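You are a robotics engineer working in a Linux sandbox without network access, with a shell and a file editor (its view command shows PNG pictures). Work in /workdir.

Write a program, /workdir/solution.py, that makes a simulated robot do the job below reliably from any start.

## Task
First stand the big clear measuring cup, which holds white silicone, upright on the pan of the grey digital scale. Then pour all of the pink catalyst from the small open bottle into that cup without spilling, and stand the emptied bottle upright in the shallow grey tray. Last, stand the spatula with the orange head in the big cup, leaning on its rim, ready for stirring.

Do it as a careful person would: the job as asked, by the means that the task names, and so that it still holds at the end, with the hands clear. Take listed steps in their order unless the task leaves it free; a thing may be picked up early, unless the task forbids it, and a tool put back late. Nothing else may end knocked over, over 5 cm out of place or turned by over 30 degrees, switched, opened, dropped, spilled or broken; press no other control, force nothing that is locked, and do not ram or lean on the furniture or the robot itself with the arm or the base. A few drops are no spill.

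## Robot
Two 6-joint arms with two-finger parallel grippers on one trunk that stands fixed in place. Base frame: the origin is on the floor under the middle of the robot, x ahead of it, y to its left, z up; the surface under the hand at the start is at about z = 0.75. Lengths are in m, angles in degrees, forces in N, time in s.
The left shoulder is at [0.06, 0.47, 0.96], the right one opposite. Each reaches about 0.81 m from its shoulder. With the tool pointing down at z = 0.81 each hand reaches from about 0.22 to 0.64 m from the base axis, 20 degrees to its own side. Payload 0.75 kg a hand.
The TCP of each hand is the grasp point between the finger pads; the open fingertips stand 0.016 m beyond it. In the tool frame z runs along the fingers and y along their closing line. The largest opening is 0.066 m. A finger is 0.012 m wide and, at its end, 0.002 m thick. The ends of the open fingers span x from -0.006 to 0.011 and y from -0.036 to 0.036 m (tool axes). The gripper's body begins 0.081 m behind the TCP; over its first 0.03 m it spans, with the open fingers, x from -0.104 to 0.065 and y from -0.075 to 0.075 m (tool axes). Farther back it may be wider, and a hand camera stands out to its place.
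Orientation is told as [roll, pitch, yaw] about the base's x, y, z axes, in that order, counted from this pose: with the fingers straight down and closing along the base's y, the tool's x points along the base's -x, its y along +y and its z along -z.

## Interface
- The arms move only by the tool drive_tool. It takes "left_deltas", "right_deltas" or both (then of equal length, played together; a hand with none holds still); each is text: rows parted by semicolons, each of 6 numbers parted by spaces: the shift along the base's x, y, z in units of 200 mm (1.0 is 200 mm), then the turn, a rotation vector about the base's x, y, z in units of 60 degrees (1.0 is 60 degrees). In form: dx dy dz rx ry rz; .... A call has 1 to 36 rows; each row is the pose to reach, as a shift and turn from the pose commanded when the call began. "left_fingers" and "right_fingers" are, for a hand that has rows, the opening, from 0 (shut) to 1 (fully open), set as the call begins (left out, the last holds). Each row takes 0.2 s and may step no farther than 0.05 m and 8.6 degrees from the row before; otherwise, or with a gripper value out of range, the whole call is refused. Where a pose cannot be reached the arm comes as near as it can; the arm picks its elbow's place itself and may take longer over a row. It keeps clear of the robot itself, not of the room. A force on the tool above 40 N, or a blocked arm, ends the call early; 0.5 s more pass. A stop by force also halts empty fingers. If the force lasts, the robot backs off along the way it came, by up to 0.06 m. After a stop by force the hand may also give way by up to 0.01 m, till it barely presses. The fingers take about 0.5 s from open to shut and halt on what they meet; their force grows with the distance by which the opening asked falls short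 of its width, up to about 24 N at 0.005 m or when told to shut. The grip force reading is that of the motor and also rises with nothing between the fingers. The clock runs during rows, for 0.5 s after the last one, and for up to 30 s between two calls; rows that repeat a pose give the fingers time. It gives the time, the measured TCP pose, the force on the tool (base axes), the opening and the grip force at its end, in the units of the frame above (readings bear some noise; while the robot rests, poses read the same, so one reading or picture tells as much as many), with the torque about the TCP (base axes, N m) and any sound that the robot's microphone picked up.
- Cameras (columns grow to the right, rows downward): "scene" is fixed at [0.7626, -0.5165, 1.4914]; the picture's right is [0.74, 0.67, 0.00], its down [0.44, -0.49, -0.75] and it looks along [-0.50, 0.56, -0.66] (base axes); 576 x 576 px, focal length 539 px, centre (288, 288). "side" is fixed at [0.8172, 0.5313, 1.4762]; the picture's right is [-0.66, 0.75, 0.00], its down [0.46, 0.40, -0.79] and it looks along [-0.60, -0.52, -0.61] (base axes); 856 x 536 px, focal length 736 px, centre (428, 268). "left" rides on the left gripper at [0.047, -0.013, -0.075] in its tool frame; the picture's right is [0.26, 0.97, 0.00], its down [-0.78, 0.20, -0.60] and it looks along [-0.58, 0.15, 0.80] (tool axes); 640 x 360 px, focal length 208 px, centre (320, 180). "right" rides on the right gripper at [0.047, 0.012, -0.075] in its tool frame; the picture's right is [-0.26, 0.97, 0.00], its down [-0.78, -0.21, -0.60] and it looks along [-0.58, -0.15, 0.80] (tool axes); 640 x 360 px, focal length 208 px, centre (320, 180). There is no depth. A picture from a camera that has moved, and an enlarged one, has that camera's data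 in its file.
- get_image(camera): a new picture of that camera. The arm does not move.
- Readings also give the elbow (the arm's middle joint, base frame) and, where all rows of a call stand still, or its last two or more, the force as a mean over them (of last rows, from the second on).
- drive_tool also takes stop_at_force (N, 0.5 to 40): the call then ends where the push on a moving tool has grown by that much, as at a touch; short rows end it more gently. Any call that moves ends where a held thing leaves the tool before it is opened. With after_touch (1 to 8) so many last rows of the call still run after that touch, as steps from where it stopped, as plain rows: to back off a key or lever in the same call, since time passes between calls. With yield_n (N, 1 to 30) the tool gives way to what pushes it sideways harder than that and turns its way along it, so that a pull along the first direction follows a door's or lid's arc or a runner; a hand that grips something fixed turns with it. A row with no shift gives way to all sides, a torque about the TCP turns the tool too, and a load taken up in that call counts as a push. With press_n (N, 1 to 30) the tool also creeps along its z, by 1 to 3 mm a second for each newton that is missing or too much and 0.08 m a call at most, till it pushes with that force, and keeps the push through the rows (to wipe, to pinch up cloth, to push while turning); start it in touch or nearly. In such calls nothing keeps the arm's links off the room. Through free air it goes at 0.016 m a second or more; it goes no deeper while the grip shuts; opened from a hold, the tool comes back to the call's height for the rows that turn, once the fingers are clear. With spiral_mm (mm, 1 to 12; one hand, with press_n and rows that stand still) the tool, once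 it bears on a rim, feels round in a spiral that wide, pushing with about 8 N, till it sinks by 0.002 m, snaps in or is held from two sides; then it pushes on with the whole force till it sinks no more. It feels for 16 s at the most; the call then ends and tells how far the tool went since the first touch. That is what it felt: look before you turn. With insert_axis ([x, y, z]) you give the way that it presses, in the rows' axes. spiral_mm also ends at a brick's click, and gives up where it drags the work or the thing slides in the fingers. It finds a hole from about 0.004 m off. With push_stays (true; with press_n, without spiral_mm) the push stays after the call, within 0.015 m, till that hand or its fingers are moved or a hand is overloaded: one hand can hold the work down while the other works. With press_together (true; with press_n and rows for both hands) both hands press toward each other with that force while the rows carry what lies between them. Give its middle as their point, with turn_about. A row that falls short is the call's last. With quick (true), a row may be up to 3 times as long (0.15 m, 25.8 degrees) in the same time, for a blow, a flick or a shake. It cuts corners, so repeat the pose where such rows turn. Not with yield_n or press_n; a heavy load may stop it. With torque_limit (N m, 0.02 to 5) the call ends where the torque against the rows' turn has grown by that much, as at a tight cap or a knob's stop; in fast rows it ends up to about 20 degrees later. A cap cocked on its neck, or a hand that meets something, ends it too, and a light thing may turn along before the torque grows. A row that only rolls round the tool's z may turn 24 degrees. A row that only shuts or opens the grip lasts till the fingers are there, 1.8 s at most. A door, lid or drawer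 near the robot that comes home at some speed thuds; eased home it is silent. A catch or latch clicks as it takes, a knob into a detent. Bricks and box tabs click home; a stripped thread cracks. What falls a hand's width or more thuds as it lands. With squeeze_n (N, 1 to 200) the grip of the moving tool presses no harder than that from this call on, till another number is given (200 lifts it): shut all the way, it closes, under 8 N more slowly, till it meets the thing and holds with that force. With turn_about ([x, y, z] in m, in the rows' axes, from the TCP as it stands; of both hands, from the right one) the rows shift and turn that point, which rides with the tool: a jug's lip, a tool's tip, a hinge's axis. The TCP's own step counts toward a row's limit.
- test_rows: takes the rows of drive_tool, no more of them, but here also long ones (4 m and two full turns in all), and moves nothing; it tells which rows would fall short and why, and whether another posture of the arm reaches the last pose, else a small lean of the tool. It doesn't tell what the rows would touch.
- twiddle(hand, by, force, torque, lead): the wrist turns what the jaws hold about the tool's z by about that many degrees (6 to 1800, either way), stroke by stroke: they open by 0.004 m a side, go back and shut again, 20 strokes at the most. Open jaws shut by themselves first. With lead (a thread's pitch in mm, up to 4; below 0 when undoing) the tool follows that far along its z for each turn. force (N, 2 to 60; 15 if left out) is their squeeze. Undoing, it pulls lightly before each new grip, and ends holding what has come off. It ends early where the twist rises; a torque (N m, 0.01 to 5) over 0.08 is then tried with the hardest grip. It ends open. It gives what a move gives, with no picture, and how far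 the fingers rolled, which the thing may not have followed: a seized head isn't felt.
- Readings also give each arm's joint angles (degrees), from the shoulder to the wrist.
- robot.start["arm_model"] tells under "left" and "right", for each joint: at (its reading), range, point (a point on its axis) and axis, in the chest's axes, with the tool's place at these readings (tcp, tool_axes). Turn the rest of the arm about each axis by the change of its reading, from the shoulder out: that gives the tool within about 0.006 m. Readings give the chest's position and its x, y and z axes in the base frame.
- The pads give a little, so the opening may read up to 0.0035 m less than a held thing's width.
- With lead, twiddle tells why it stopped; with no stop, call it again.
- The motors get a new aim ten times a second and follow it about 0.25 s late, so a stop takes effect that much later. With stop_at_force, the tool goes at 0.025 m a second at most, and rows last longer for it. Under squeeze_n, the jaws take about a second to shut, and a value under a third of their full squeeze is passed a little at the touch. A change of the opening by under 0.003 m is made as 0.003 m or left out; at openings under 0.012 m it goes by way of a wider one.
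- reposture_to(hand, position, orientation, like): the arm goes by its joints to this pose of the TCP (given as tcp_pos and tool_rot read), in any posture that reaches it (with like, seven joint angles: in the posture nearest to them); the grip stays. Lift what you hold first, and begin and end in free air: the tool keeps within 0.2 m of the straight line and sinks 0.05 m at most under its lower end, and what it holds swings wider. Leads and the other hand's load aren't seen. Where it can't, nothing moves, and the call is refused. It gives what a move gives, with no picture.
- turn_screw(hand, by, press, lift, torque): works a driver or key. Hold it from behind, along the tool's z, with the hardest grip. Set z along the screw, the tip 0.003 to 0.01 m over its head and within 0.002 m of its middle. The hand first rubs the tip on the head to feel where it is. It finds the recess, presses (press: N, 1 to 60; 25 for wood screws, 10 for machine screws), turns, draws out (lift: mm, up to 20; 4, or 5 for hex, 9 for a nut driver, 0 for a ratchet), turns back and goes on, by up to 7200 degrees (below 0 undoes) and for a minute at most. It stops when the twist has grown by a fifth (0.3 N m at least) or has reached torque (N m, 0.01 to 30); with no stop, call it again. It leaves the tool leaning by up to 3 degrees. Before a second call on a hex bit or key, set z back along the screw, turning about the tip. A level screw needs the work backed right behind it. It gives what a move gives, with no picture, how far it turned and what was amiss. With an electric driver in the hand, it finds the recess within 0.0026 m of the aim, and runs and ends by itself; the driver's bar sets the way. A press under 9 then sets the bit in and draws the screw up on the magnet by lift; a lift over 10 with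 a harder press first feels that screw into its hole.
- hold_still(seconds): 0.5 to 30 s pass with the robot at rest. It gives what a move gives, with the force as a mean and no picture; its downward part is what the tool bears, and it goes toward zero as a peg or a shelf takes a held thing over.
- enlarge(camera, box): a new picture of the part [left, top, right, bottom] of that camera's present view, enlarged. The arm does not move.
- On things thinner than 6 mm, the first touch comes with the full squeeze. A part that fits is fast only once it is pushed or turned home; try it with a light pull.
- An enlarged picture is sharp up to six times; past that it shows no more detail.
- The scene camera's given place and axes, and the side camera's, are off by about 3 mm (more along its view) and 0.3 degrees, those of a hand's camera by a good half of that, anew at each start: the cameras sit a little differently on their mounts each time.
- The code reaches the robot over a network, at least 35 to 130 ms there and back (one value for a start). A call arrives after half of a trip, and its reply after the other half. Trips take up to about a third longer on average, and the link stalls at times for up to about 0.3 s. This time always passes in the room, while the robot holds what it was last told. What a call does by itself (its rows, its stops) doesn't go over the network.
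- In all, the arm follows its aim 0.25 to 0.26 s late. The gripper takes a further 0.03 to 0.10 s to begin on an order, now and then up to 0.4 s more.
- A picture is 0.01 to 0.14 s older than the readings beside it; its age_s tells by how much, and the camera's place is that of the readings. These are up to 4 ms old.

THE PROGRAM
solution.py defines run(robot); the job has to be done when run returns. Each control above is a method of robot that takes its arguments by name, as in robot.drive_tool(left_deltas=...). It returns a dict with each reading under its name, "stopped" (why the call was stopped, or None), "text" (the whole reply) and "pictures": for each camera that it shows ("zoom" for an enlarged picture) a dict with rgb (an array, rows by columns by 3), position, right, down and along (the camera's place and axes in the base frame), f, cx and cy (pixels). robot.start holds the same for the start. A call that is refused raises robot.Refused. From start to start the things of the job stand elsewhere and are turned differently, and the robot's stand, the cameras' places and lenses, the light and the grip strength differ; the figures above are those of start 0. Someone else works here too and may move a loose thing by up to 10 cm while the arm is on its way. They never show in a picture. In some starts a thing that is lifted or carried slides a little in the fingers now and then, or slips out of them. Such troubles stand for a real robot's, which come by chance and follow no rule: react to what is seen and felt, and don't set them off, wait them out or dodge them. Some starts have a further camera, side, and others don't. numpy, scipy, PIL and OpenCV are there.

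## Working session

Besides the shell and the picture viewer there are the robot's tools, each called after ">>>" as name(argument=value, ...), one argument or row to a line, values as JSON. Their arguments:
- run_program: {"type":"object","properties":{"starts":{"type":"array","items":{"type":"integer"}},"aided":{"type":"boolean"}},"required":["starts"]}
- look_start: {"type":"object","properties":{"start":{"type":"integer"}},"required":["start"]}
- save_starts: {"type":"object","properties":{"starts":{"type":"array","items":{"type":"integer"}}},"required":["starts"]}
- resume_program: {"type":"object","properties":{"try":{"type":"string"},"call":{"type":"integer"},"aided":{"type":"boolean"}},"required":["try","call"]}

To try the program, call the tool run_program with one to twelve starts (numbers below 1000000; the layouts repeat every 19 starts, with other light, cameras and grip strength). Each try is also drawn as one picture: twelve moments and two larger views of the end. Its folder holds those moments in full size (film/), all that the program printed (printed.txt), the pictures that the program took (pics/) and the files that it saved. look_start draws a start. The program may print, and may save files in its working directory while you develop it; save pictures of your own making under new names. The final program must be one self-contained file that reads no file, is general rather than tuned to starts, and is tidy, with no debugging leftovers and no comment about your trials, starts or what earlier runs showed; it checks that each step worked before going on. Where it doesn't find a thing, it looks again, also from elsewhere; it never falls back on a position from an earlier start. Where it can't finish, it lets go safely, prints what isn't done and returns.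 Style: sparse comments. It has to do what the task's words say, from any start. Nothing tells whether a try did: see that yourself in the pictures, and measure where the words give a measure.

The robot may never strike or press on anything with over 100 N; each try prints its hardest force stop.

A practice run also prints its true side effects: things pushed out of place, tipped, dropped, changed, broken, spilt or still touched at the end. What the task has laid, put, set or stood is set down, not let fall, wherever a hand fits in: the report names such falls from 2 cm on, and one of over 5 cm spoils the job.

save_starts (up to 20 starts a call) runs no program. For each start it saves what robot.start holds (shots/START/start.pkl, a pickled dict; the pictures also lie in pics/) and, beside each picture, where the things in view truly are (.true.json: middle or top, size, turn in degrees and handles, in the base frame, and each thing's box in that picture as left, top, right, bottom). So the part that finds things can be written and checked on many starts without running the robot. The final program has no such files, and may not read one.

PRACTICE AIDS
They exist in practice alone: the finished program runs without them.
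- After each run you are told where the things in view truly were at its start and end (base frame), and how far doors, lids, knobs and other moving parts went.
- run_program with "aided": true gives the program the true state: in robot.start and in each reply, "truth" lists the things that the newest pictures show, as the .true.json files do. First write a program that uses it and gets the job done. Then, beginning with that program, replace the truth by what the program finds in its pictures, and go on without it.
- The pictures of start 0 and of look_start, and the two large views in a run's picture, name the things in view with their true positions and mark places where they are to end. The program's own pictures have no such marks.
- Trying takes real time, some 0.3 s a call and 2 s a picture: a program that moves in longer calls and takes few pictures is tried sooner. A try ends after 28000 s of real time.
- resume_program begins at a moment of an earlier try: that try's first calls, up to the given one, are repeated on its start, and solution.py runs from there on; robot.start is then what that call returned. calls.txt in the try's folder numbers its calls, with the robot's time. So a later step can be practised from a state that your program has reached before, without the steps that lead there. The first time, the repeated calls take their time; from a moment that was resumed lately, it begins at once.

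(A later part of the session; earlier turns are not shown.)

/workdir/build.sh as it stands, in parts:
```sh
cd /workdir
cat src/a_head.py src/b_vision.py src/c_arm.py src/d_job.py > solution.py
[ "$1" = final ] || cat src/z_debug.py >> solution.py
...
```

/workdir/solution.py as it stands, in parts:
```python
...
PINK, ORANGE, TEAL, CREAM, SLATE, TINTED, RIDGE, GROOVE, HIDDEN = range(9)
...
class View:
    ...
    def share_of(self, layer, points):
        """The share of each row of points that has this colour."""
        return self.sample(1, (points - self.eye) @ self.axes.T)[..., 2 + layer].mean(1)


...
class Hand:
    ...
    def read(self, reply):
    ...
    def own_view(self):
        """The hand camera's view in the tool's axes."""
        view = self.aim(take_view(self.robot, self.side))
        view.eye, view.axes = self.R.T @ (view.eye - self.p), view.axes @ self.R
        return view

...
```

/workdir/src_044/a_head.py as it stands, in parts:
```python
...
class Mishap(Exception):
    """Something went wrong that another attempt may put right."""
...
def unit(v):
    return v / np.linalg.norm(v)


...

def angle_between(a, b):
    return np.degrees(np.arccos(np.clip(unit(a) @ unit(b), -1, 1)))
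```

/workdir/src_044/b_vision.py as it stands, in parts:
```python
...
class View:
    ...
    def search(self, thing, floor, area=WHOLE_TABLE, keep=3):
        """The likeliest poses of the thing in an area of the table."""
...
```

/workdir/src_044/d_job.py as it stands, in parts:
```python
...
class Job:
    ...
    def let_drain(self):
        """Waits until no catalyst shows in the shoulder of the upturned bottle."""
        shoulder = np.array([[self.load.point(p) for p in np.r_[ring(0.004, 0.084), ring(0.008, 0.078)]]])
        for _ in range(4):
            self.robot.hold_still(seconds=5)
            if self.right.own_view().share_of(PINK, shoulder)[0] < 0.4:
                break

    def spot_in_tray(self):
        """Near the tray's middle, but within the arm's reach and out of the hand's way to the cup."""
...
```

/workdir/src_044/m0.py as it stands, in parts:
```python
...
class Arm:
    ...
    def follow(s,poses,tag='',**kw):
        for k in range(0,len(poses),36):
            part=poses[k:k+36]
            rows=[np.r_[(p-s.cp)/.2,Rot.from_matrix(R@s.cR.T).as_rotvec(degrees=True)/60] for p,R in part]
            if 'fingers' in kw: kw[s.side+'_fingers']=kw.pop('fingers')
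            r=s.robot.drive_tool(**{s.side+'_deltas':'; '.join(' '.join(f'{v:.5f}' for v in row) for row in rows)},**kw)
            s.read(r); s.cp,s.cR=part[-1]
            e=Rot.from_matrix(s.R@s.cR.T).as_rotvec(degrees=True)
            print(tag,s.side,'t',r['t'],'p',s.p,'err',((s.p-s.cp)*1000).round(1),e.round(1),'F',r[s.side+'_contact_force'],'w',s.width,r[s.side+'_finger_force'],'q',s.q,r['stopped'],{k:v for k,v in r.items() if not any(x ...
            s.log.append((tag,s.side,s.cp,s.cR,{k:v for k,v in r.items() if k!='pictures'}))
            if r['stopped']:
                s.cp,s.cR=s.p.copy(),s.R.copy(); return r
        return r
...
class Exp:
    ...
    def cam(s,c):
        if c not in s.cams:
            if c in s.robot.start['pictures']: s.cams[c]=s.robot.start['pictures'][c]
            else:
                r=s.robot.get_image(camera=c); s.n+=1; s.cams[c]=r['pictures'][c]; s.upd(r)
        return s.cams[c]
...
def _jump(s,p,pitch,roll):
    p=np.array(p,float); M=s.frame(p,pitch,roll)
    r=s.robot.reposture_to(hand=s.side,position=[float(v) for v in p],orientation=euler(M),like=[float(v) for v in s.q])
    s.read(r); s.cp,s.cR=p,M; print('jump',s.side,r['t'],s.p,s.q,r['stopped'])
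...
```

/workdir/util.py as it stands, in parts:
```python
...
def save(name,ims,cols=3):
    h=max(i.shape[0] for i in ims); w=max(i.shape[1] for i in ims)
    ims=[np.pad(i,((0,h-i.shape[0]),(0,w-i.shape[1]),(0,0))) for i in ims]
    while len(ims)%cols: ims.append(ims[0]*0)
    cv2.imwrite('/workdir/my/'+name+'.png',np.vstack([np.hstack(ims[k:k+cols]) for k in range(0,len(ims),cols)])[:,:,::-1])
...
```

View /workdir/runs/044_start114/film.png

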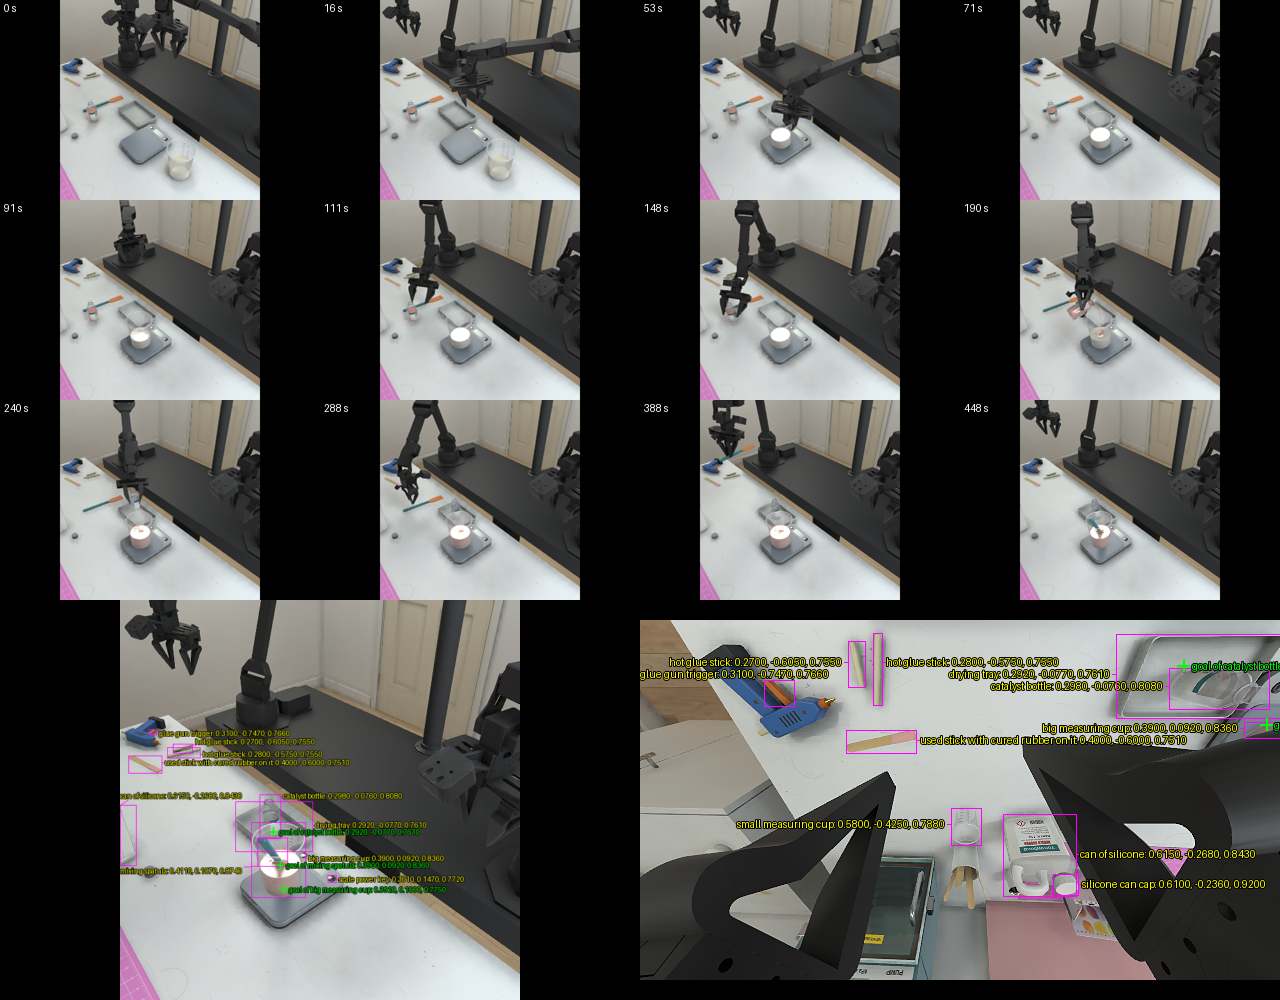

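```bash
cd /workdir && cat > endviews.py <<'EOF'
import sys,glob,os
from PIL import Image, ImageDraw
ds=sorted(sum([glob.glob('runs/%s*'%a) for a in sys.argv[1:]],[]))
W=Image.new('RGB',(1600,400*((len(ds)+3)//4)))
for k,d in enumerate(ds):
    f=sorted(glob.glob(d+'/pics/*zoom*.png'))[-1]
    i=Image.open(f).convert('RGB').resize((400,400)); ImageDraw.Draw(i).text((4,4),d[5:],fill=(255,0,0))
    W.paste(i,(400*(k%4),400*(k//4)))
W.save('my/z.png')
EOF
python endviews.py 044; awk '$2>=270' runs/044_start114/calls.txt | awk '{printf "%s:%s ", $2,$4}' | sed 's/drive_tool/d/g; s/get_image/G/g; s/reposture_to/R/g; s/enlarge/E/g'; ls runs/044_start114/pics | grep png | tail -42 | tr '\n' ' '
```

```text
270.1:E 272.6:d 272.7:G 272.9:G 277.0:E 277.6:E 281.0:R 283.1:d 283.2:G 285.1:d 286.5:d 286.6:G 287.8:d 289.0:d 290.1:d 291.1:d 292.1:d 293.1:d 294.0:d 295.0:d 296.0:d 297.0:d 298.0:d 298.1:G 300.0:d 300.1:G 301.9:d 303.1:d 303.2:G 305.8:d 307.4:d 308.3:d 310.5:d 313.1:R 314.5:d 314.6:G 314.8:G 318.6:E 319.3:E 322.6:R 324.8:d 324.9:G 326.9:d 326.9:G 328.2:d 329.2:d 330.4:d 331.4:d 332.4:d 333.4:d 334.4:d 335.3:d 336.3:d 337.3:d 338.3:d 339.3:d 339.4:G 341.6:d 342.6:d 344.6:d 347.2:R 348.6:d 348.7:G 348.9:G 353.1:E 353.8:E 357.1:R 359.3:d 359.4:G 361.4:d 362.4:d 362.4:G 363.7:d 364.9:d 365.9:d 366.9:d 367.9:d 368.9:d 369.9:d 370.9:d 371.8:d 372.8:d 373.8:d 373.9:G 375.9:d 376.0:G 377.9:d 378.0:G 380.3:d 381.4:d 383.6:d 386.3:d 386.3:E 387.1:E 388.0:G 388.2:G 389.6:E 390.3:E 398.2:d 399.1:R 400.5:d 400.6:G 405.2:d 406.2:d 407.4:d 408.4:d 408.4:E 409.1:G 410.7:d 411.6:d 412.8:d 413.7:d 416.3:d 417.3:d 419.1:d 420.1:d 421.1:d 422.1:d 423.1:d 424.1:d 425.1:d 426.0:d 427.0:d 428.0:d 429.0:d 430.0:d 431.0:d 431.9:d 433.0:d 434.8:d 437.4:hold_still 439.0:d 439.9:R 441.3:d 444.5:d 447.4:R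 447.5:E 448.1:E 200_zoom.png 201_zoom.png 202_right.png 219_right.png 226_zoom.png 227_zoom.png 229_scene.png 230_side.png 231_zoom.png 232_zoom.png 235_right.png 238_right.png 251_right.png 253_right.png 257_right.png 264_scene.png 265_side.png 266_zoom.png 267_zoom.png 270_right.png 272_right.png 286_right.png 292_scene.png 293_side.png 294_zoom.png 295_zoom.png 298_right.png 301_right.png 314_right.png 316_right.png 318_right.png 323_zoom.png 324_zoom.png 325_scene.png 326_side.png 327_zoom.png 328_zoom.png 332_right.png 337_zoom.png 339_right.png 369_zoom.png 370_zoom.png 
```

View /workdir/my/z.png

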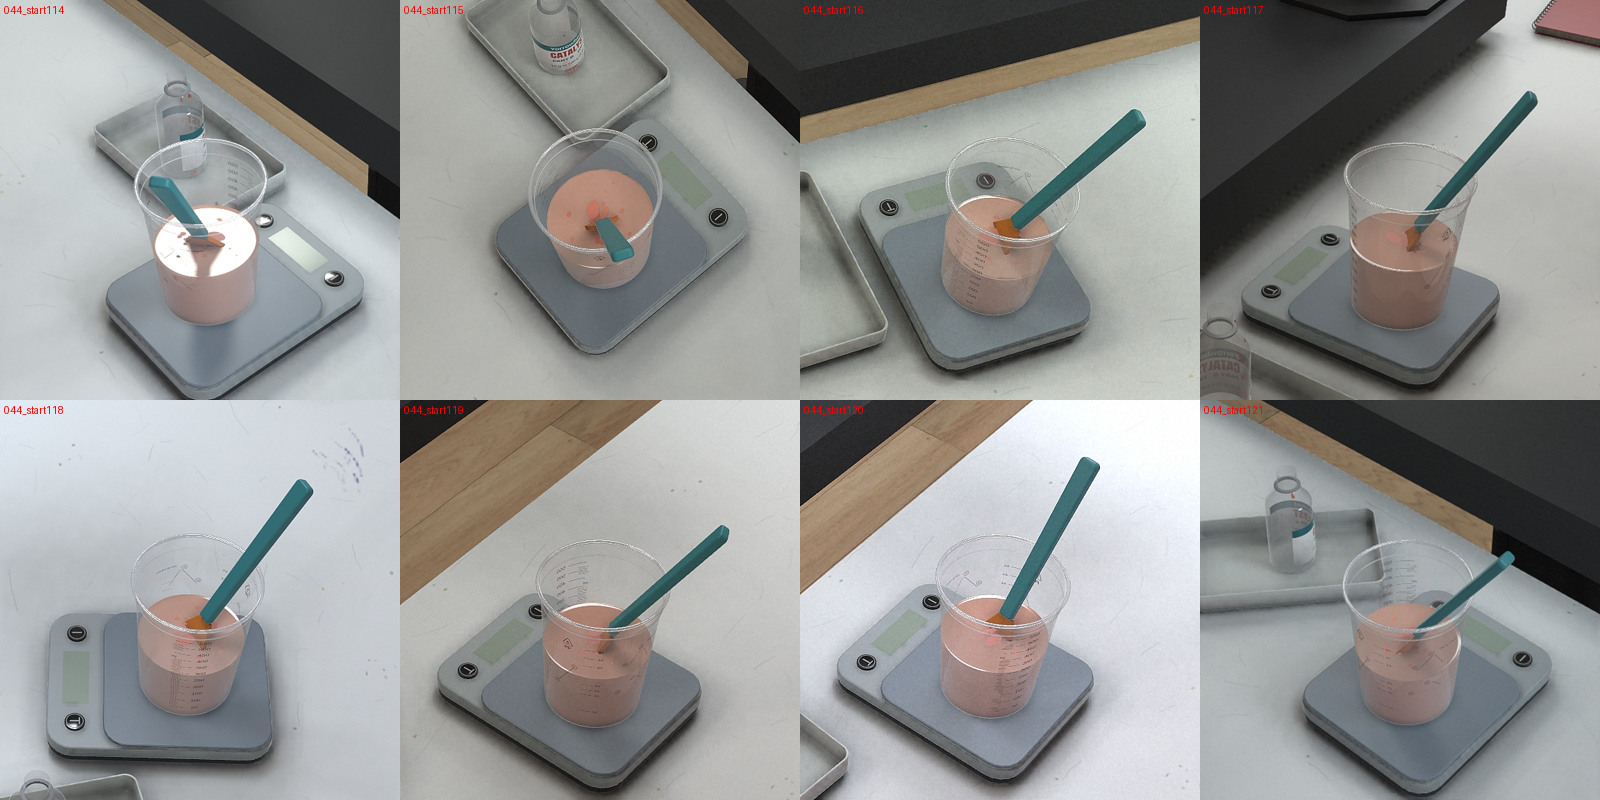

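```bash
cd /workdir && python - <<'EOF'
from PIL import Image, ImageDraw
d='runs/044_start114/pics/'
fs=['251_right','257_right','266_zoom','270_right','272_right','286_right','294_zoom','314_right','316_right']
W=Image.new('RGB',(1920,1080))
for k,f in enumerate(fs):
    i=Image.open(d+f+'.png').convert('RGB'); i.thumbnail((640,360)); ImageDraw.Draw(i).text((4,4),f,fill=(255,0,0)); W.paste(i,(640*(k%3),360*(k//3)))
W.save('my/z.png')
EOF
awk '$2>=95 && $2<=195' runs/044_start114/calls.txt | awk '{printf "%s:%s ", $2,$4}' | sed 's/drive_tool/d/g; s/get_image/G/g; s/reposture_to/R/g; s/enlarge/E/g'; cat runs/044_start114/pics/286_right.json
```

```text
95.4:d 95.5:G 97.4:d 97.5:G 97.7:G 99.4:E 100.0:E 102.1:d 104.8:R 106.2:d 107.2:R 109.0:d 109.0:G 111.2:d 112.1:d 112.2:G 114.8:d 114.9:G 117.0:d 117.1:G 119.1:d 120.3:d 120.3:G 122.5:d 124.1:d 125.3:d 126.2:R 127.6:d 129.8:R 131.2:d 132.6:d 132.7:G 132.8:G 134.7:E 135.3:E 138.1:R 139.5:d 140.5:R 142.1:d 143.3:d 143.3:G 145.3:d 145.4:G 147.9:d 148.9:d 150.0:d 151.0:d 151.1:G 153.2:d 153.3:G 155.2:d 155.3:G 158.6:d 159.5:R 161.1:d 161.2:G 162.0:E 165.5:d 166.4:R 170.8:d 170.9:G 175.2:d 178.8:d 179.8:d 179.8:E 180.4:G 184.1:d 187.3:d 190.3:d 193.3:d {"position": [0.4798, -0.3076, 0.8426], "right": [-0.4524, -0.8918, -0.0032], "down": [-0.7192, 0.3627, 0.5926], "along": [-0.5274, 0.2703, -0.8054], "f": 207.7, "cx": 320.0, "cy": 180.0, "age_s": 0.101}
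```

View /workdir/my/z.png

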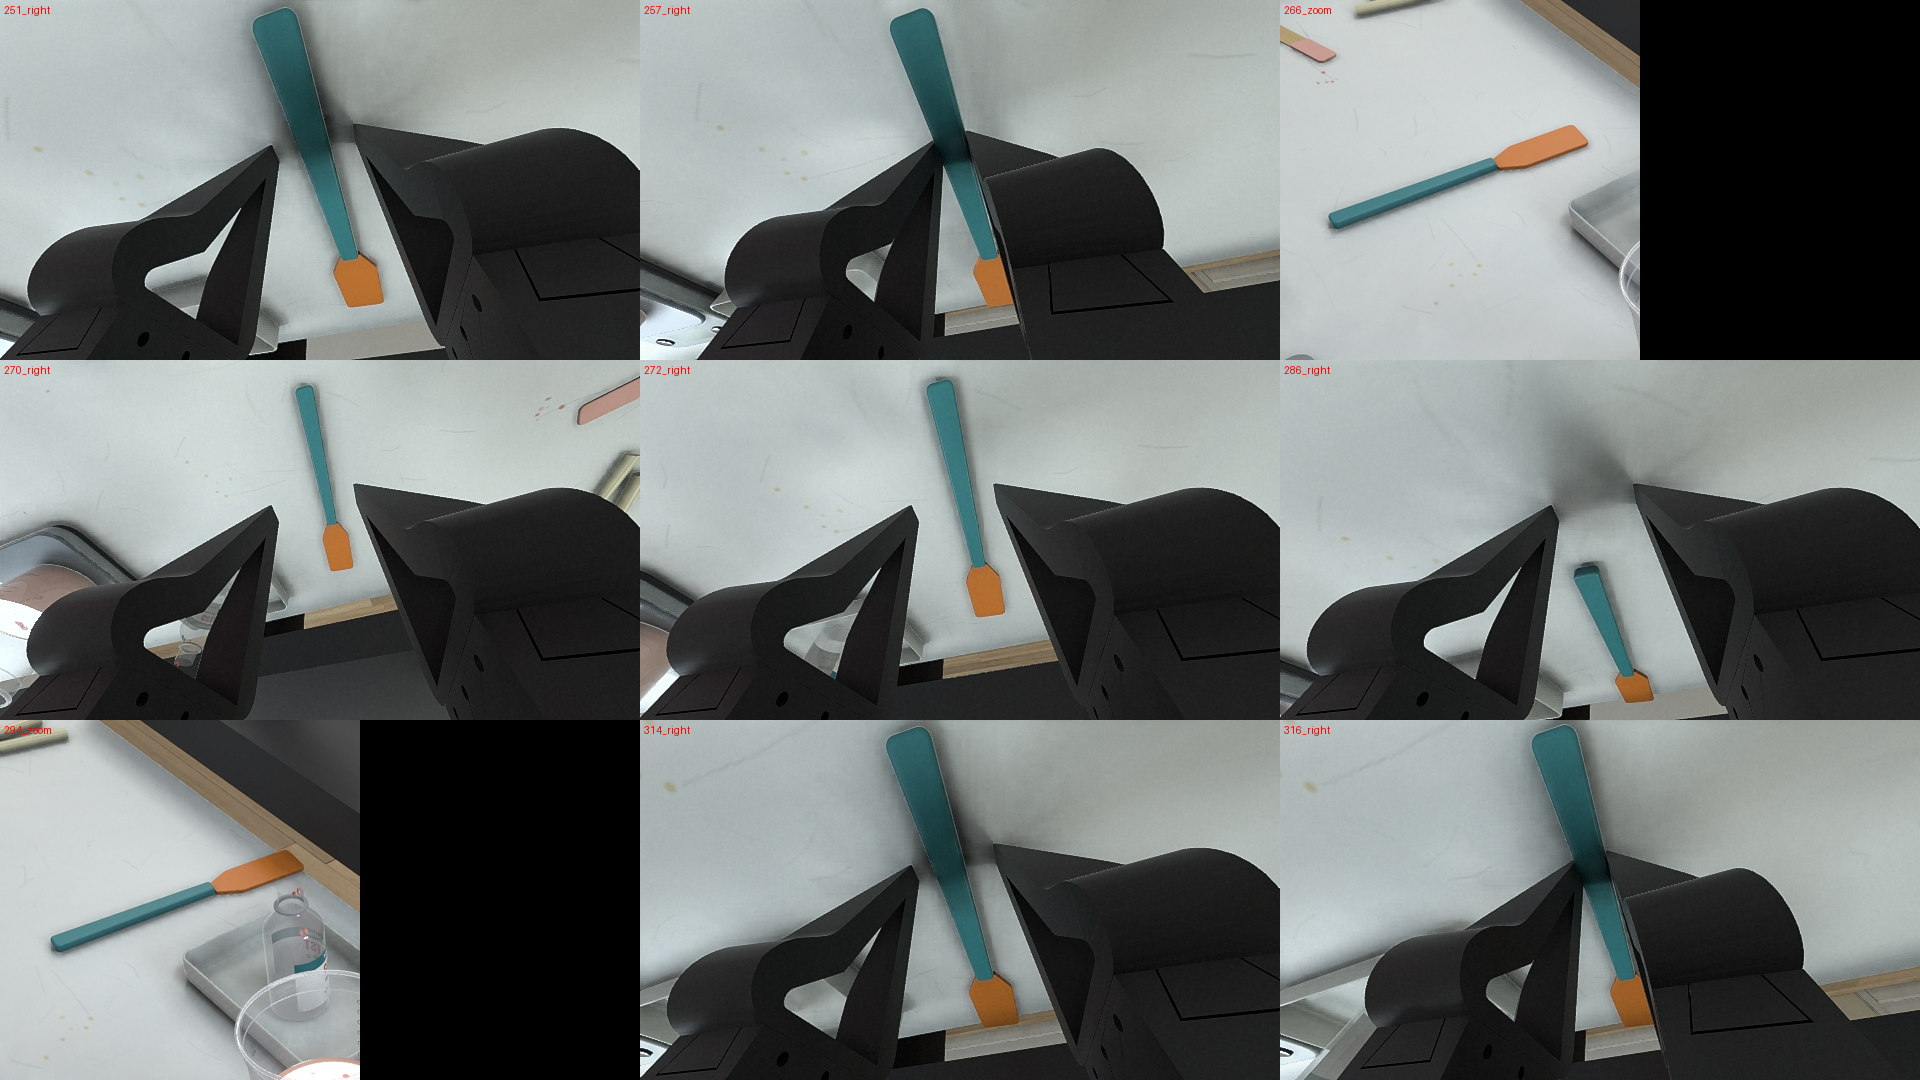

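```bash
cd /workdir && python - <<'EOF'
import glob,re,collections
c=collections.Counter(); last=[]
for f in sorted(glob.glob('runs/0[34]*/trace.txt')):
    v=[float(l.split()[-1]) for l in open(f) if re.search(r'share \d+ right',l)]
    if v: c[len(v)]+=1; last.append(v)
print(c); print(sorted(last,key=lambda v:-v[-1])[:12]); print([v for v in last if len(v)>1])
EOF
```

```text
Counter({1: 62})
[[0.18], [0.15], [0.12], [0.12], [0.11], [0.1], [0.1], [0.1], [0.1], [0.09], [0.08], [0.08]]
[]
```

```bash
cd /workdir && python - <<'EOF'
p='src/d_job.py'; s=open(p).read()
old='''            if self.right.own_view().share_of(PINK, shoulder)[0] < 0.4:
                break
'''
new='''            if self.right.own_view().share_of(PINK, shoulder)[0] < 0.4:
                return
        raise Mishap("catalyst still shows in the bottle")
'''
assert old in s
open(p,'w').write(s.replace(old,new))
p='src/a_head.py'; s=open(p).read()
old='''def angle_between(a, b):
    return np.degrees(np.arccos(np.clip(unit(a) @ unit(b), -1, 1)))


'''
assert old in s
open(p,'w').write(s.replace(old,''))
EOF
sh build.sh final && rm -rf src_045 && cp -r src src_045; sed -n 40,62p solution.py; python - <<'EOF'
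import ast,re,builtins,symtable
src=open('/workdir/solution.py').read()
ns={}; exec(compile(src,'s','exec'),ns)
def walk(t):
    for s in t.get_symbols():
        if s.is_global() and s.is_referenced() and s.get_name() not in ns and not hasattr(builtins,s.get_name()): print('undefined',s.get_name())
        if t.get_type()=='function' and s.is_local() and not s.is_referenced() and not any(s.get_name() in c.get_identifiers() for c in t.get_children()) and s.get_name()!='_': print('unused',t.get_name(),s.get_name())
    for c in t.get_children(): walk(c)
walk(symtable.symtable(src,'s','exec'))
attrs=set(re.findall(r'self\.(\w+)',src))
print([a for a in attrs if len(re.findall(r'\.%s\b'%a,src))<2 and 'def '+a not in src])
EOF
grep -n "#" solution.py
```

```text
1108 solution.py


def apart(a, b):
    return np.hypot(a[0] - b[0], a[1] - b[1])


def bearing(v):
    return np.degrees(np.arctan2(v[1], v[0]))


def wrap(degrees):
    return (degrees + 180) % 360 - 180


# ---------------------------------------------------------------- shapes

PINK, ORANGE, TEAL, CREAM, SLATE, TINTED, RIDGE, GROOVE, HIDDEN = range(9)


class Sketch:
    """Edges and colour probes of a thing, in its own frame (origin under its middle)."""

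    def __init__(self):
unused rectangle along
unused patch ys
unused patch z
unused genexpr .0
unused genexpr .0
unused genexpr .0
unused genexpr .0
unused genexpr .0
unused search ps
unused search sketch
unused search blur
unused genexpr .0
unused fit reach
unused fit narrow_down
unused genexpr .0
unused genexpr .0
unused find floor
unused find area
unused genexpr .0
unused genexpr .0
unused genexpr .0
unused send back
unused genexpr .0
unused genexpr .0
unused genexpr .0
unused genexpr .0
[]
54:# ---------------------------------------------------------------- shapes
208:# ---------------------------------------------------------------- pictures
424:# ---------------------------------------------------------------- arms
446:        # Errors of the six joints, of the arm's place in the room and of the camera's place on the hand.
628:            # Rows can stall where the wrist passes through straight.
708:# ---------------------------------------------------------------- the job
763:    # ------------------------------------------------------------ finding
817:    # ------------------------------------------------------------ holding
868:    # ------------------------------------------------------------ the cup
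909:    # ------------------------------------------------------------ the bottle
1017:    # ------------------------------------------------------------ the spatula
```

>>> run_program(
  starts=[122,123,124,125,126,127,128,129],
)

```text
start 122: the program ran to its end; ended at 354 s after 256 calls; force stops 0; side effects: none; picture: runs/045_start122/film.png
truly, at the start (base frame, m): big measuring cup middle [0.486, 0.244, 0.811], turned 167.0 degrees; scale pan top [0.392, 0.05, 0.775], turned -88.0 degrees; catalyst bottle middle [0.544, -0.073, 0.804], turned -124.0 degrees; drying tray middle [0.409, -0.137, 0.761], turned 101.0 degrees; mixing spatula middle [0.281, -0.357, 0.754], turned -55.0 degrees; scale tare key middle [0.301, 0.003, 0.772], slid to -0.0 (shut 0.0, open 0.002); scale power key middle [0.301, 0.097, 0.772], slid to -0.0 (shut 0.0, open 0.002); digital scale middle [0.37, 0.05, 0.762], turned -90.0 degrees; silicone can cap middle [0.61, -0.286, 0.92], turned -82.0 degrees
truly, at the end (base frame, m): big measuring cup middle [0.395, 0.05, 0.836], turned 155.0 degrees; scale pan top [0.392, 0.05, 0.775], turned -88.0 degrees; catalyst bottle middle [0.415, -0.137, 0.808], turned -120.0 degrees; drying tray middle [0.41, -0.136, 0.761], turned 101.0 degrees; mixing spatula middle [0.396, 0.076, 0.874], turned -90.0 degrees; silicone can cap middle [0.61, -0.286, 0.92], turned -82.0 degrees; hot glue stick middle [0.28, -0.625, 0.755], turned -15.0 degrees; hot glue stick middle [0.27, -0.655, 0.755], turned -2.0 degrees; used stick with cured rubber on it middle [0.4, -0.65, 0.751], turned -78.0 degrees; small measuring cup middle [0.58, -0.475, 0.788], turned -70.0 degrees; can of silicone middle [0.615,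 -0.318, 0.843], turned -82.0 degrees; microfibre cloth middle [0.565, 0.568, 0.761], its own corners [[0.489, 0.651, 0.753], [0.485, 0.641, 0.759], [0.473, 0.636, 0.762], [0.495, 0.652, 0.77]], 27% lying open; notebook middle [0.315, 0.735, 0.756], turned 7.0 degrees
truly, parts that move: scale tare key slides from 0 (shut) to 2 (open) mm: -0 at the start, -0 to -0 on the way, -0 at the end; scale power key slides from 0 (shut) to 2 (open) mm: -0 at the start, -0 to -0 on the way, -0 at the end

start 123: the program ran to its end; ended at 330 s after 237 calls; force stops 0; side effects: none; picture: runs/045_start123/film.png
truly, at the start (base frame, m): big measuring cup middle [0.302, 0.36, 0.811], turned -105.0 degrees; scale pan top [0.392, 0.15, 0.775], turned -88.0 degrees; catalyst bottle middle [0.506, 0.091, 0.804], turned 121.0 degrees; drying tray middle [0.365, -0.024, 0.761], turned -9.0 degrees; mixing spatula middle [0.353, -0.187, 0.754], turned -171.0 degrees; scale power key middle [0.301, 0.197, 0.772], slid to -0.0 (shut 0.0, open 0.002); hot glue stick middle [0.28, -0.525, 0.755], turned -15.0 degrees; hot glue stick middle [0.27, -0.555, 0.755], turned -2.0 degrees; digital scale middle [0.37, 0.15, 0.762], turned -90.0 degrees; used stick with cured rubber on it middle [0.4, -0.55, 0.751], turned -78.0 degrees
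truly, at the end (base frame, m): big measuring cup middle [0.391, 0.141, 0.836], turned -125.0 degrees; scale pan top [0.392, 0.15, 0.775], turned -88.0 degrees; catalyst bottle middle [0.365, -0.031, 0.808], turned 126.0 degrees; drying tray middle [0.366, -0.022, 0.761], turned -9.0 degrees; mixing spatula middle [0.409, 0.159, 0.874], turned -137.0 degrees; hot glue stick middle [0.28, -0.525, 0.755], turned -15.0 degrees; hot glue stick middle [0.27, -0.555, 0.755], turned -2.0 degrees; used stick with cured rubber on it middle [0.4, -0.55, 0.751], turned -78.0 degrees; scale power key middle [0.301, 0.197, 0.772], slid to -0.0 (shut 0.0, open 0.002); small measuring cup middle [0.58, -0.375, 0.788], turned -70.0 degrees; glue gun trigger middle [0.31, -0.697, 0.766], turned to -0.0 degrees (shut 0.0, open 20.0); cordless glue gun middle [0.303, -0.705, 0.766], turned -70.0 degrees; silicone can cap middle [0.61, -0.186, 0.92], turned -82.0 degrees; digital scale middle [0.37, 0.15, 0.762], turned -90.0 degrees; can of silicone middle [0.615, -0.218, 0.843], turned -82.0 degrees; scale tare key middle [0.301, 0.103, 0.772], slid to -0.0 (shut 0.0, open 0.002)
truly, parts that move: scale power key slides from 0 (shut) to 2 (open) mm: -0 at the start, -0 to -0 on the way, -0 at the end; scale tare key slides from 0 (shut) to 2 (open) mm: -0 at the start, -0 to -0 on the way, -0 at the end; glue gun trigger turns from 0 (shut) to 20 (open) degrees: -0 at the start, -0 to -0 on the way, -0 at the end

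start 124: the program ran to its end; ended at 350 s after 235 calls; force stops 0; side effects: none; picture: runs/045_start124/film.png
truly, at the start (base frame, m): big measuring cup middle [0.322, 0.272, 0.811], turned 116.0 degrees; scale pan top [0.392, 0.1, 0.775], turned -88.0 degrees; catalyst bottle middle [0.425, -0.048, 0.804], turned 73.0 degrees; drying tray middle [0.373, -0.161, 0.761], turned -11.0 degrees; mixing spatula middle [0.445, -0.326, 0.754], turned -172.0 degrees; scale power key middle [0.301, 0.147, 0.772], slid to -0.0 (shut 0.0, open 0.002); scale tare key middle [0.301, 0.053, 0.772], slid to -0.0 (shut 0.0, open 0.002); digital scale middle [0.37, 0.1, 0.762], turned -90.0 degrees; silicone can cap middle [0.61, -0.236, 0.92], turned -82.0 degrees
truly, at the end (base frame, m): big measuring cup middle [0.39, 0.094, 0.836], turned 108.0 degrees; scale pan top [0.392, 0.1, 0.775], turned -88.0 degrees; catalyst bottle middle [0.377, -0.16, 0.808], turned 63.0 degrees; drying tray middle [0.375, -0.16, 0.761], turned -11.0 degrees; mixing spatula middle [0.412, 0.108, 0.874], turned -147.0 degrees; hot glue stick middle [0.28, -0.575, 0.755], turned -15.0 degrees; hot glue stick middle [0.27, -0.605, 0.755], turned -2.0 degrees; used stick with cured rubber on it middle [0.4, -0.6, 0.751], turned -78.0 degrees; silicone can cap middle [0.61, -0.236, 0.92], turned -82.0 degrees; small measuring cup middle [0.58, -0.425, 0.788], turned -70.0 degrees; scale power key middle [0.301, 0.147, 0.772], slid to -0.0 (shut 0.0, open 0.002); can of silicone middle [0.615, -0.268, 0.843], turned -82.0 degrees; glue gun trigger middle [0.31, -0.747, 0.766], turned to -0.0 degrees (shut 0.0, open 20.0)
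truly, parts that move: scale power key slides from 0 (shut) to 2 (open) mm: -0 at the start, -0 to -0 on the way, -0 at the end; scale tare key slides from 0 (shut) to 2 (open) mm: -0 at the start, -0 to -0 on the way, -0 at the end; glue gun trigger turns from 0 (shut) to 20 (open) degrees: -0 at the start, -0 to -0 on the way, -0 at the end; degasser door turns from 0 (shut) to 105 (open) degrees: 0 at the start, 0 to 0 on the way, 0 at the end

start 125: the program ran to its end; ended at 351 s after 244 calls; force stops 0; side effects: none; picture: runs/045_start125/film.png
truly, at the start (base frame, m): big measuring cup middle [0.516, 0.272, 0.811], turned -69.0 degrees; scale pan top [0.392, 0.1, 0.775], turned -88.0 degrees; catalyst bottle middle [0.501, -0.09, 0.804], turned 34.0 degrees; drying tray middle [0.301, -0.087, 0.761], turned 87.0 degrees; mixing spatula middle [0.296, -0.307, 0.754], turned 77.0 degrees; scale power key middle [0.301, 0.147, 0.772], slid to -0.0 (shut 0.0, open 0.002); scale tare key middle [0.301, 0.053, 0.772], slid to -0.0 (shut 0.0, open 0.002); digital scale middle [0.37, 0.1, 0.762], turned -90.0 degrees; silicone can cap middle [0.61, -0.236, 0.92], turned -82.0 degrees
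truly, at the end (base frame, m): big measuring cup middle [0.395, 0.094, 0.836], turned -83.0 degrees; scale pan top [0.392, 0.1, 0.775], turned -88.0 degrees; catalyst bottle middle [0.308, -0.085, 0.808], turned 51.0 degrees; drying tray middle [0.302, -0.085, 0.761], turned 87.0 degrees; mixing spatula middle [0.418, 0.107, 0.874], turned -150.0 degrees; hot glue stick middle [0.28, -0.575, 0.755], turned -15.0 degrees; hot glue stick middle [0.27, -0.605, 0.755], turned -2.0 degrees; used stick with cured rubber on it middle [0.4, -0.6, 0.751], turned -78.0 degrees; silicone can cap middle [0.61, -0.236, 0.92], turned -82.0 degrees; small measuring cup middle [0.58, -0.425, 0.788], turned -70.0 degrees; scale power key middle [0.301, 0.147, 0.772], slid to -0.0 (shut 0.0, open 0.002); can of silicone middle [0.615, -0.268, 0.843], turned -82.0 degrees; glue gun trigger middle [0.31, -0.747, 0.766], turned to -0.0 degrees (shut 0.0, open 20.0)
truly, parts that move: scale power key slides from 0 (shut) to 2 (open) mm: -0 at the start, -0 to -0 on the way, -0 at the end; scale tare key slides from 0 (shut) to 2 (open) mm: -0 at the start, -0 to -0 on the way, -0 at the end; glue gun trigger turns from 0 (shut) to 20 (open) degrees: -0 at the start, -0 to -0 on the way, -0 at the end

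start 126: the program ran to its end; ended at 329 s after 242 calls; force stops 0; side effects: none; picture: runs/045_start126/film.png
truly, at the start (base frame, m): big measuring cup middle [0.374, 0.285, 0.811], turned -124.0 degrees; scale pan top [0.492, 0.1, 0.775], turned -88.0 degrees; catalyst bottle middle [0.534, -0.045, 0.804], turned -112.0 degrees; drying tray middle [0.381, -0.092, 0.761], turned -177.0 degrees; mixing spatula middle [0.532, -0.301, 0.754], turned -127.0 degrees; scale power key middle [0.401, 0.147, 0.772], slid to -0.0 (shut 0.0, open 0.002); scale tare key middle [0.401, 0.053, 0.772], slid to -0.0 (shut 0.0, open 0.002); digital scale middle [0.47, 0.1, 0.762], turned -90.0 degrees
truly, at the end (base frame, m): big measuring cup middle [0.496, 0.096, 0.836], turned -127.0 degrees; scale pan top [0.492, 0.1, 0.775], turned -88.0 degrees; catalyst bottle middle [0.385, -0.089, 0.808], turned -105.0 degrees; drying tray middle [0.382, -0.091, 0.761], turned -177.0 degrees; mixing spatula middle [0.497, 0.122, 0.874], turned -95.0 degrees; hot glue stick middle [0.38, -0.575, 0.755], turned -15.0 degrees; hot glue stick middle [0.37, -0.605, 0.755], turned -2.0 degrees; used stick with cured rubber on it middle [0.5, -0.6, 0.751], turned -78.0 degrees; scale power key middle [0.401, 0.147, 0.772], slid to -0.0 (shut 0.0, open 0.002)
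truly, parts that move: scale power key slides from 0 (shut) to 2 (open) mm: -0 at the start, -0 to -0 on the way, -0 at the end; scale tare key slides from 0 (shut) to 2 (open) mm: -0 at the start, -0 to -0 on the way, -0 at the end

start 127: the program ran to its end; ended at 334 s after 236 calls; force stops 0; side effects: none; picture: runs/045_start127/film.png
truly, at the start (base frame, m): big measuring cup middle [0.497, 0.342, 0.811], turned 44.0 degrees; scale pan top [0.442, 0.1, 0.775], turned -88.0 degrees; catalyst bottle middle [0.542, -0.132, 0.804], turned -103.0 degrees; drying tray middle [0.322, -0.083, 0.761], turned 15.0 degrees; mixing spatula middle [0.393, -0.338, 0.754], turned -36.0 degrees; scale power key middle [0.351, 0.147, 0.772], slid to -0.0 (shut 0.0, open 0.002); scale tare key middle [0.351, 0.053, 0.772], slid to -0.0 (shut 0.0, open 0.002); digital scale middle [0.42, 0.1, 0.762], turned -90.0 degrees
truly, at the end (base frame, m): big measuring cup middle [0.439, 0.096, 0.836], turned 22.0 degrees; scale pan top [0.442, 0.1, 0.775], turned -88.0 degrees; catalyst bottle middle [0.319, -0.087, 0.808], turned -81.0 degrees; drying tray middle [0.323, -0.082, 0.761], turned 15.0 degrees; mixing spatula middle [0.442, 0.122, 0.874], turned -95.0 degrees; hot glue stick middle [0.33, -0.575, 0.755], turned -15.0 degrees; hot glue stick middle [0.32, -0.605, 0.755], turned -2.0 degrees; used stick with cured rubber on it middle [0.45, -0.6, 0.751], turned -78.0 degrees; scale power key middle [0.351, 0.147, 0.772], slid to -0.0 (shut 0.0, open 0.002); silicone can cap middle [0.66, -0.236, 0.92], turned -82.0 degrees; small measuring cup middle [0.63, -0.425, 0.788], turned -70.0 degrees
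truly, parts that move: scale power key slides from 0 (shut) to 2 (open) mm: -0 at the start, -0 to -0 on the way, -0 at the end; scale tare key slides from 0 (shut) to 2 (open) mm: -0 at the start, -0 to -0 on the way, -0 at the end

start 128: the program ran to its end; ended at 335 s after 227 calls; force stops 0; side effects: none; picture: runs/045_start128/film.png
truly, at the start (base frame, m): big measuring cup middle [0.396, 0.301, 0.811], turned -17.0 degrees; scale pan top [0.442, 0.1, 0.775], turned -88.0 degrees; catalyst bottle middle [0.533, -0.089, 0.804], turned -126.0 degrees; drying tray middle [0.326, -0.078, 0.761], turned 0.0 degrees; mixing spatula middle [0.478, -0.3, 0.754], turned 129.0 degrees; scale power key middle [0.351, 0.147, 0.772], slid to -0.0 (shut 0.0, open 0.002); scale tare key middle [0.351, 0.053, 0.772], slid to -0.0 (shut 0.0, open 0.002); digital scale middle [0.42, 0.1, 0.762], turned -90.0 degrees
truly, at the end (base frame, m): big measuring cup middle [0.45, 0.092, 0.836], turned -33.0 degrees; scale pan top [0.442, 0.1, 0.775], turned -88.0 degrees; catalyst bottle middle [0.313, -0.074, 0.808], turned -110.0 degrees; drying tray middle [0.328, -0.076, 0.761], turned 0.0 degrees; mixing spatula middle [0.471, 0.107, 0.874], turned -144.0 degrees; hot glue stick middle [0.33, -0.575, 0.755], turned -15.0 degrees; hot glue stick middle [0.32, -0.605, 0.755], turned -2.0 degrees; used stick with cured rubber on it middle [0.45, -0.6, 0.751], turned -78.0 degrees; scale power key middle [0.351, 0.147, 0.772], slid to -0.0 (shut 0.0, open 0.002); silicone can cap middle [0.66, -0.236, 0.92], turned -82.0 degrees; small measuring cup middle [0.63, -0.425, 0.788], turned -70.0 degrees; glue gun trigger middle [0.36,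 -0.747, 0.766], turned to -0.0 degrees (shut 0.0, open 20.0)
truly, parts that move: scale power key slides from 0 (shut) to 2 (open) mm: -0 at the start, -0 to -0 on the way, -0 at the end; scale tare key slides from 0 (shut) to 2 (open) mm: -0 at the start, -0 to -0 on the way, -0 at the end; glue gun trigger turns from 0 (shut) to 20 (open) degrees: -0 at the start, -0 to -0 on the way, -0 at the end

start 129: the program ran to its end; ended at 512 s after 363 calls; force stops 0; side effects: none; picture: runs/045_start129/film.png
truly, at the start (base frame, m): big measuring cup middle [0.432, 0.336, 0.811], turned -102.0 degrees; scale pan top [0.442, 0.05, 0.775], turned -88.0 degrees; catalyst bottle middle [0.471, -0.156, 0.804], turned -107.0 degrees; drying tray middle [0.286, -0.163, 0.761], turned -91.0 degrees; mixing spatula middle [0.481, -0.298, 0.754], turned 8.0 degrees; scale power key middle [0.351, 0.097, 0.772], slid to -0.0 (shut 0.0, open 0.002); scale tare key middle [0.351, 0.003, 0.772], slid to -0.0 (shut 0.0, open 0.002); digital scale middle [0.42, 0.05, 0.762], turned -90.0 degrees
truly, at the end (base frame, m): big measuring cup middle [0.448, 0.045, 0.836], turned -127.0 degrees; scale pan top [0.442, 0.05, 0.775], turned -88.0 degrees; catalyst bottle middle [0.299, -0.163, 0.808], turned -86.0 degrees; drying tray middle [0.287, -0.16, 0.761], turned -91.0 degrees; mixing spatula middle [0.471, 0.056, 0.874], turned -154.0 degrees; hot glue stick middle [0.33, -0.625, 0.755], turned -15.0 degrees; hot glue stick middle [0.32, -0.655, 0.755], turned -2.0 degrees; used stick with cured rubber on it middle [0.45, -0.65, 0.751], turned -78.0 degrees; silicone can cap middle [0.66, -0.286, 0.92], turned -82.0 degrees; small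 measuring cup middle [0.63, -0.475, 0.788], turned -70.0 degrees; can of silicone middle [0.665, -0.318, 0.843], turned -82.0 degrees; notebook middle [0.365, 0.735, 0.756], turned 7.0 degrees
truly, parts that move: scale power key slides from 0 (shut) to 2 (open) mm: -0 at the start, -0 to -0 on the way, -0 at the end; scale tare key slides from 0 (shut) to 2 (open) mm: -0 at the start, -0 to -0 on the way, -0 at the end
```

```bash
cd /workdir && cat runs/045_start1*/printed.txt; python endviews.py 045; cat > seq.sh <<'EOF'
for d in "$@"; do echo "== $d"; awk '{printf "%s", ($4=="drive_tool"?"d":$4=="get_image"?"G":$4=="reposture_to"?"R":$4=="enlarge"?"E":"H"); if ($4=="get_image" && last=="get_image") printf "(%d)", $2; last=$4}' runs/$d/calls.txt; echo; done
EOF
sh seq.sh $(ls runs | grep ^045)
```

```text
== 045_start122
RRdGG(5)EERdGG(16)G(17)EEdRddGddGdGdGddGdGEdddGG(47)ddddddddddddddddddGdREdGG(74)EERdRdGG(90)G(90)EEdRdRdGdGG(101)EEdRdRddGddGddddGdGddGdRdGEdRddGddddEGddddddddHGddddddGdRdEGdRdddEGdddddddddddddddGddRdREdGG(246)EERdGdGddddddddddddddGdGdGddddEEdRdGddddEEGG(306)EEGdddddddddddddddddddddddddddHdRddREE
== 045_start123
RRdGG(4)EERdGG(15)G(15)EEdRdGdGddGdGdGdGEddGG(42)ddddddddddddddGdREEGG(66)EEdGG(71)EERdRdGG(87)G(87)EEdRdRddGdGG(99)EEdRdRddGddGdRdGdGddGdGEEdGdRdddEGddddddddHGddddRddRddGdRdEGdRdddEGdddddddddddddGdddRdREdGG(239)EERdGddGddddddddddGdGddGdddEdRdGddddEGdddddddddddddddddHdRddRdREE
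== 045_start124
RRdGG(6)EERdGG(17)G(17)EEdRdGddGdGdGdGdGEddGG(45)ddddddddddddddddGdREEdGG(74)EERdRddGG(92)G(92)EEdRdRdGdGG(104)EEdRdRddGddGdGdGddGdRdGEdRddGdddEGddddddddHGddddddGdRdEGdRdddEGdddddddddddddddGddRdREdGG(251)EERdGddGddddddddddddddddGdGddGdddEddRdGddddEGdddddddddddddddddHddREE
== 045_start125
RRdGG(6)EERdGG(17)G(17)EEdRdGddGdddGdGddGdGEddddGG(49)ddddddddddddddddGdREdGG(75)EERdRdGG(92)G(92)EEdRdRdGdGG(103)EEdRdRddGddGddddGdGdGdRdGEEdRdddGddddEGddddddddHGddddddGdRdEGdRdddEGddddddddddddddddGddRdREdGG(252)EERdGddGddddddddddddGdGdGdddEdRdGddddEGdddddddddddddddddddddddHddREE
== 045_start126
RdRdGG(6)EERdGG(17)G(17)EEdRddGdGddddGdGdGdGEddGG(45)dddddddddddddddddGdREdGG(70)EERdRdGG(87)G(87)EEdRdRdGdGG(99)EEdRdRddGddGdGdGddGdRdGEddGdRdddEGdddRdddRddddHGdddRddddGdEGdRdddEGddddddddddddddGddRdREdGG(235)EERdGddGddGdddddddddddddddGdGddGdddEdRdGdddEGddddRdddddddddddddHddREE
== 045_start127
RRdGG(5)EERdGG(16)G(16)EEdRddGdGdGdGddGdGEdddGG(45)ddddddddddddddddGdREEdGG(71)EERdRdGG(88)G(88)EEdRdRdGdGG(100)EEdRdRddGddGdGdGddGdRdGEdRddGdddEEGddddddddHGddddddGdRdEGdRddEGdddddddddddddGddRdREdGG(237)EERdGddGdddddddddGdGdGddddEdRdGddEGdddddddddddddddddddddddddHdRddRdREE
== 045_start128
RRdGG(6)EERdGG(17)G(17)EEdRddGdGdGdGddGdGEddGG(45)dddddddddddddddddGdREEdGG(74)EERdRdGG(92)G(92)EEdRdRdGdGG(104)EEdRdRddGddGdGdGddGdRdGEdRddGdddEGddddddddHGddddddGdRdEGdRdddEGddddddddddddGddRdREdGG(244)EERdGddGddddddddddddGdGddGdddEddRdGddddEGdddddddddddHdRddRdREE
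== 045_start129
RRdGG(6)EERdGG(17)G(18)EEdRddGddGdGdGddGdGEddGG(48)dddddddddddddddGdREEGG(73)EEdGG(78)EERdRddGG(97)G(98)EEdRdRdGdGG(110)EEdRdRddGddGdGdGddGdRdGEdRdGdddddEGddddddddHGddddddGdRdEGdRdddEGddddddddddddddddGddRdREdGG(255)EERdGddGddddddddddddGdGddGddddRdGG(296)EERdGdGddddddddddddGdGdGdddEdRdGdRddddEGdRdddddRdddddddddddddddddddddddddddHddREEEdGG(408)EERdGdGddddddddddddGdGddGddddEdRdGdddEGddddddddddddddddddddddHdRddREEE
```

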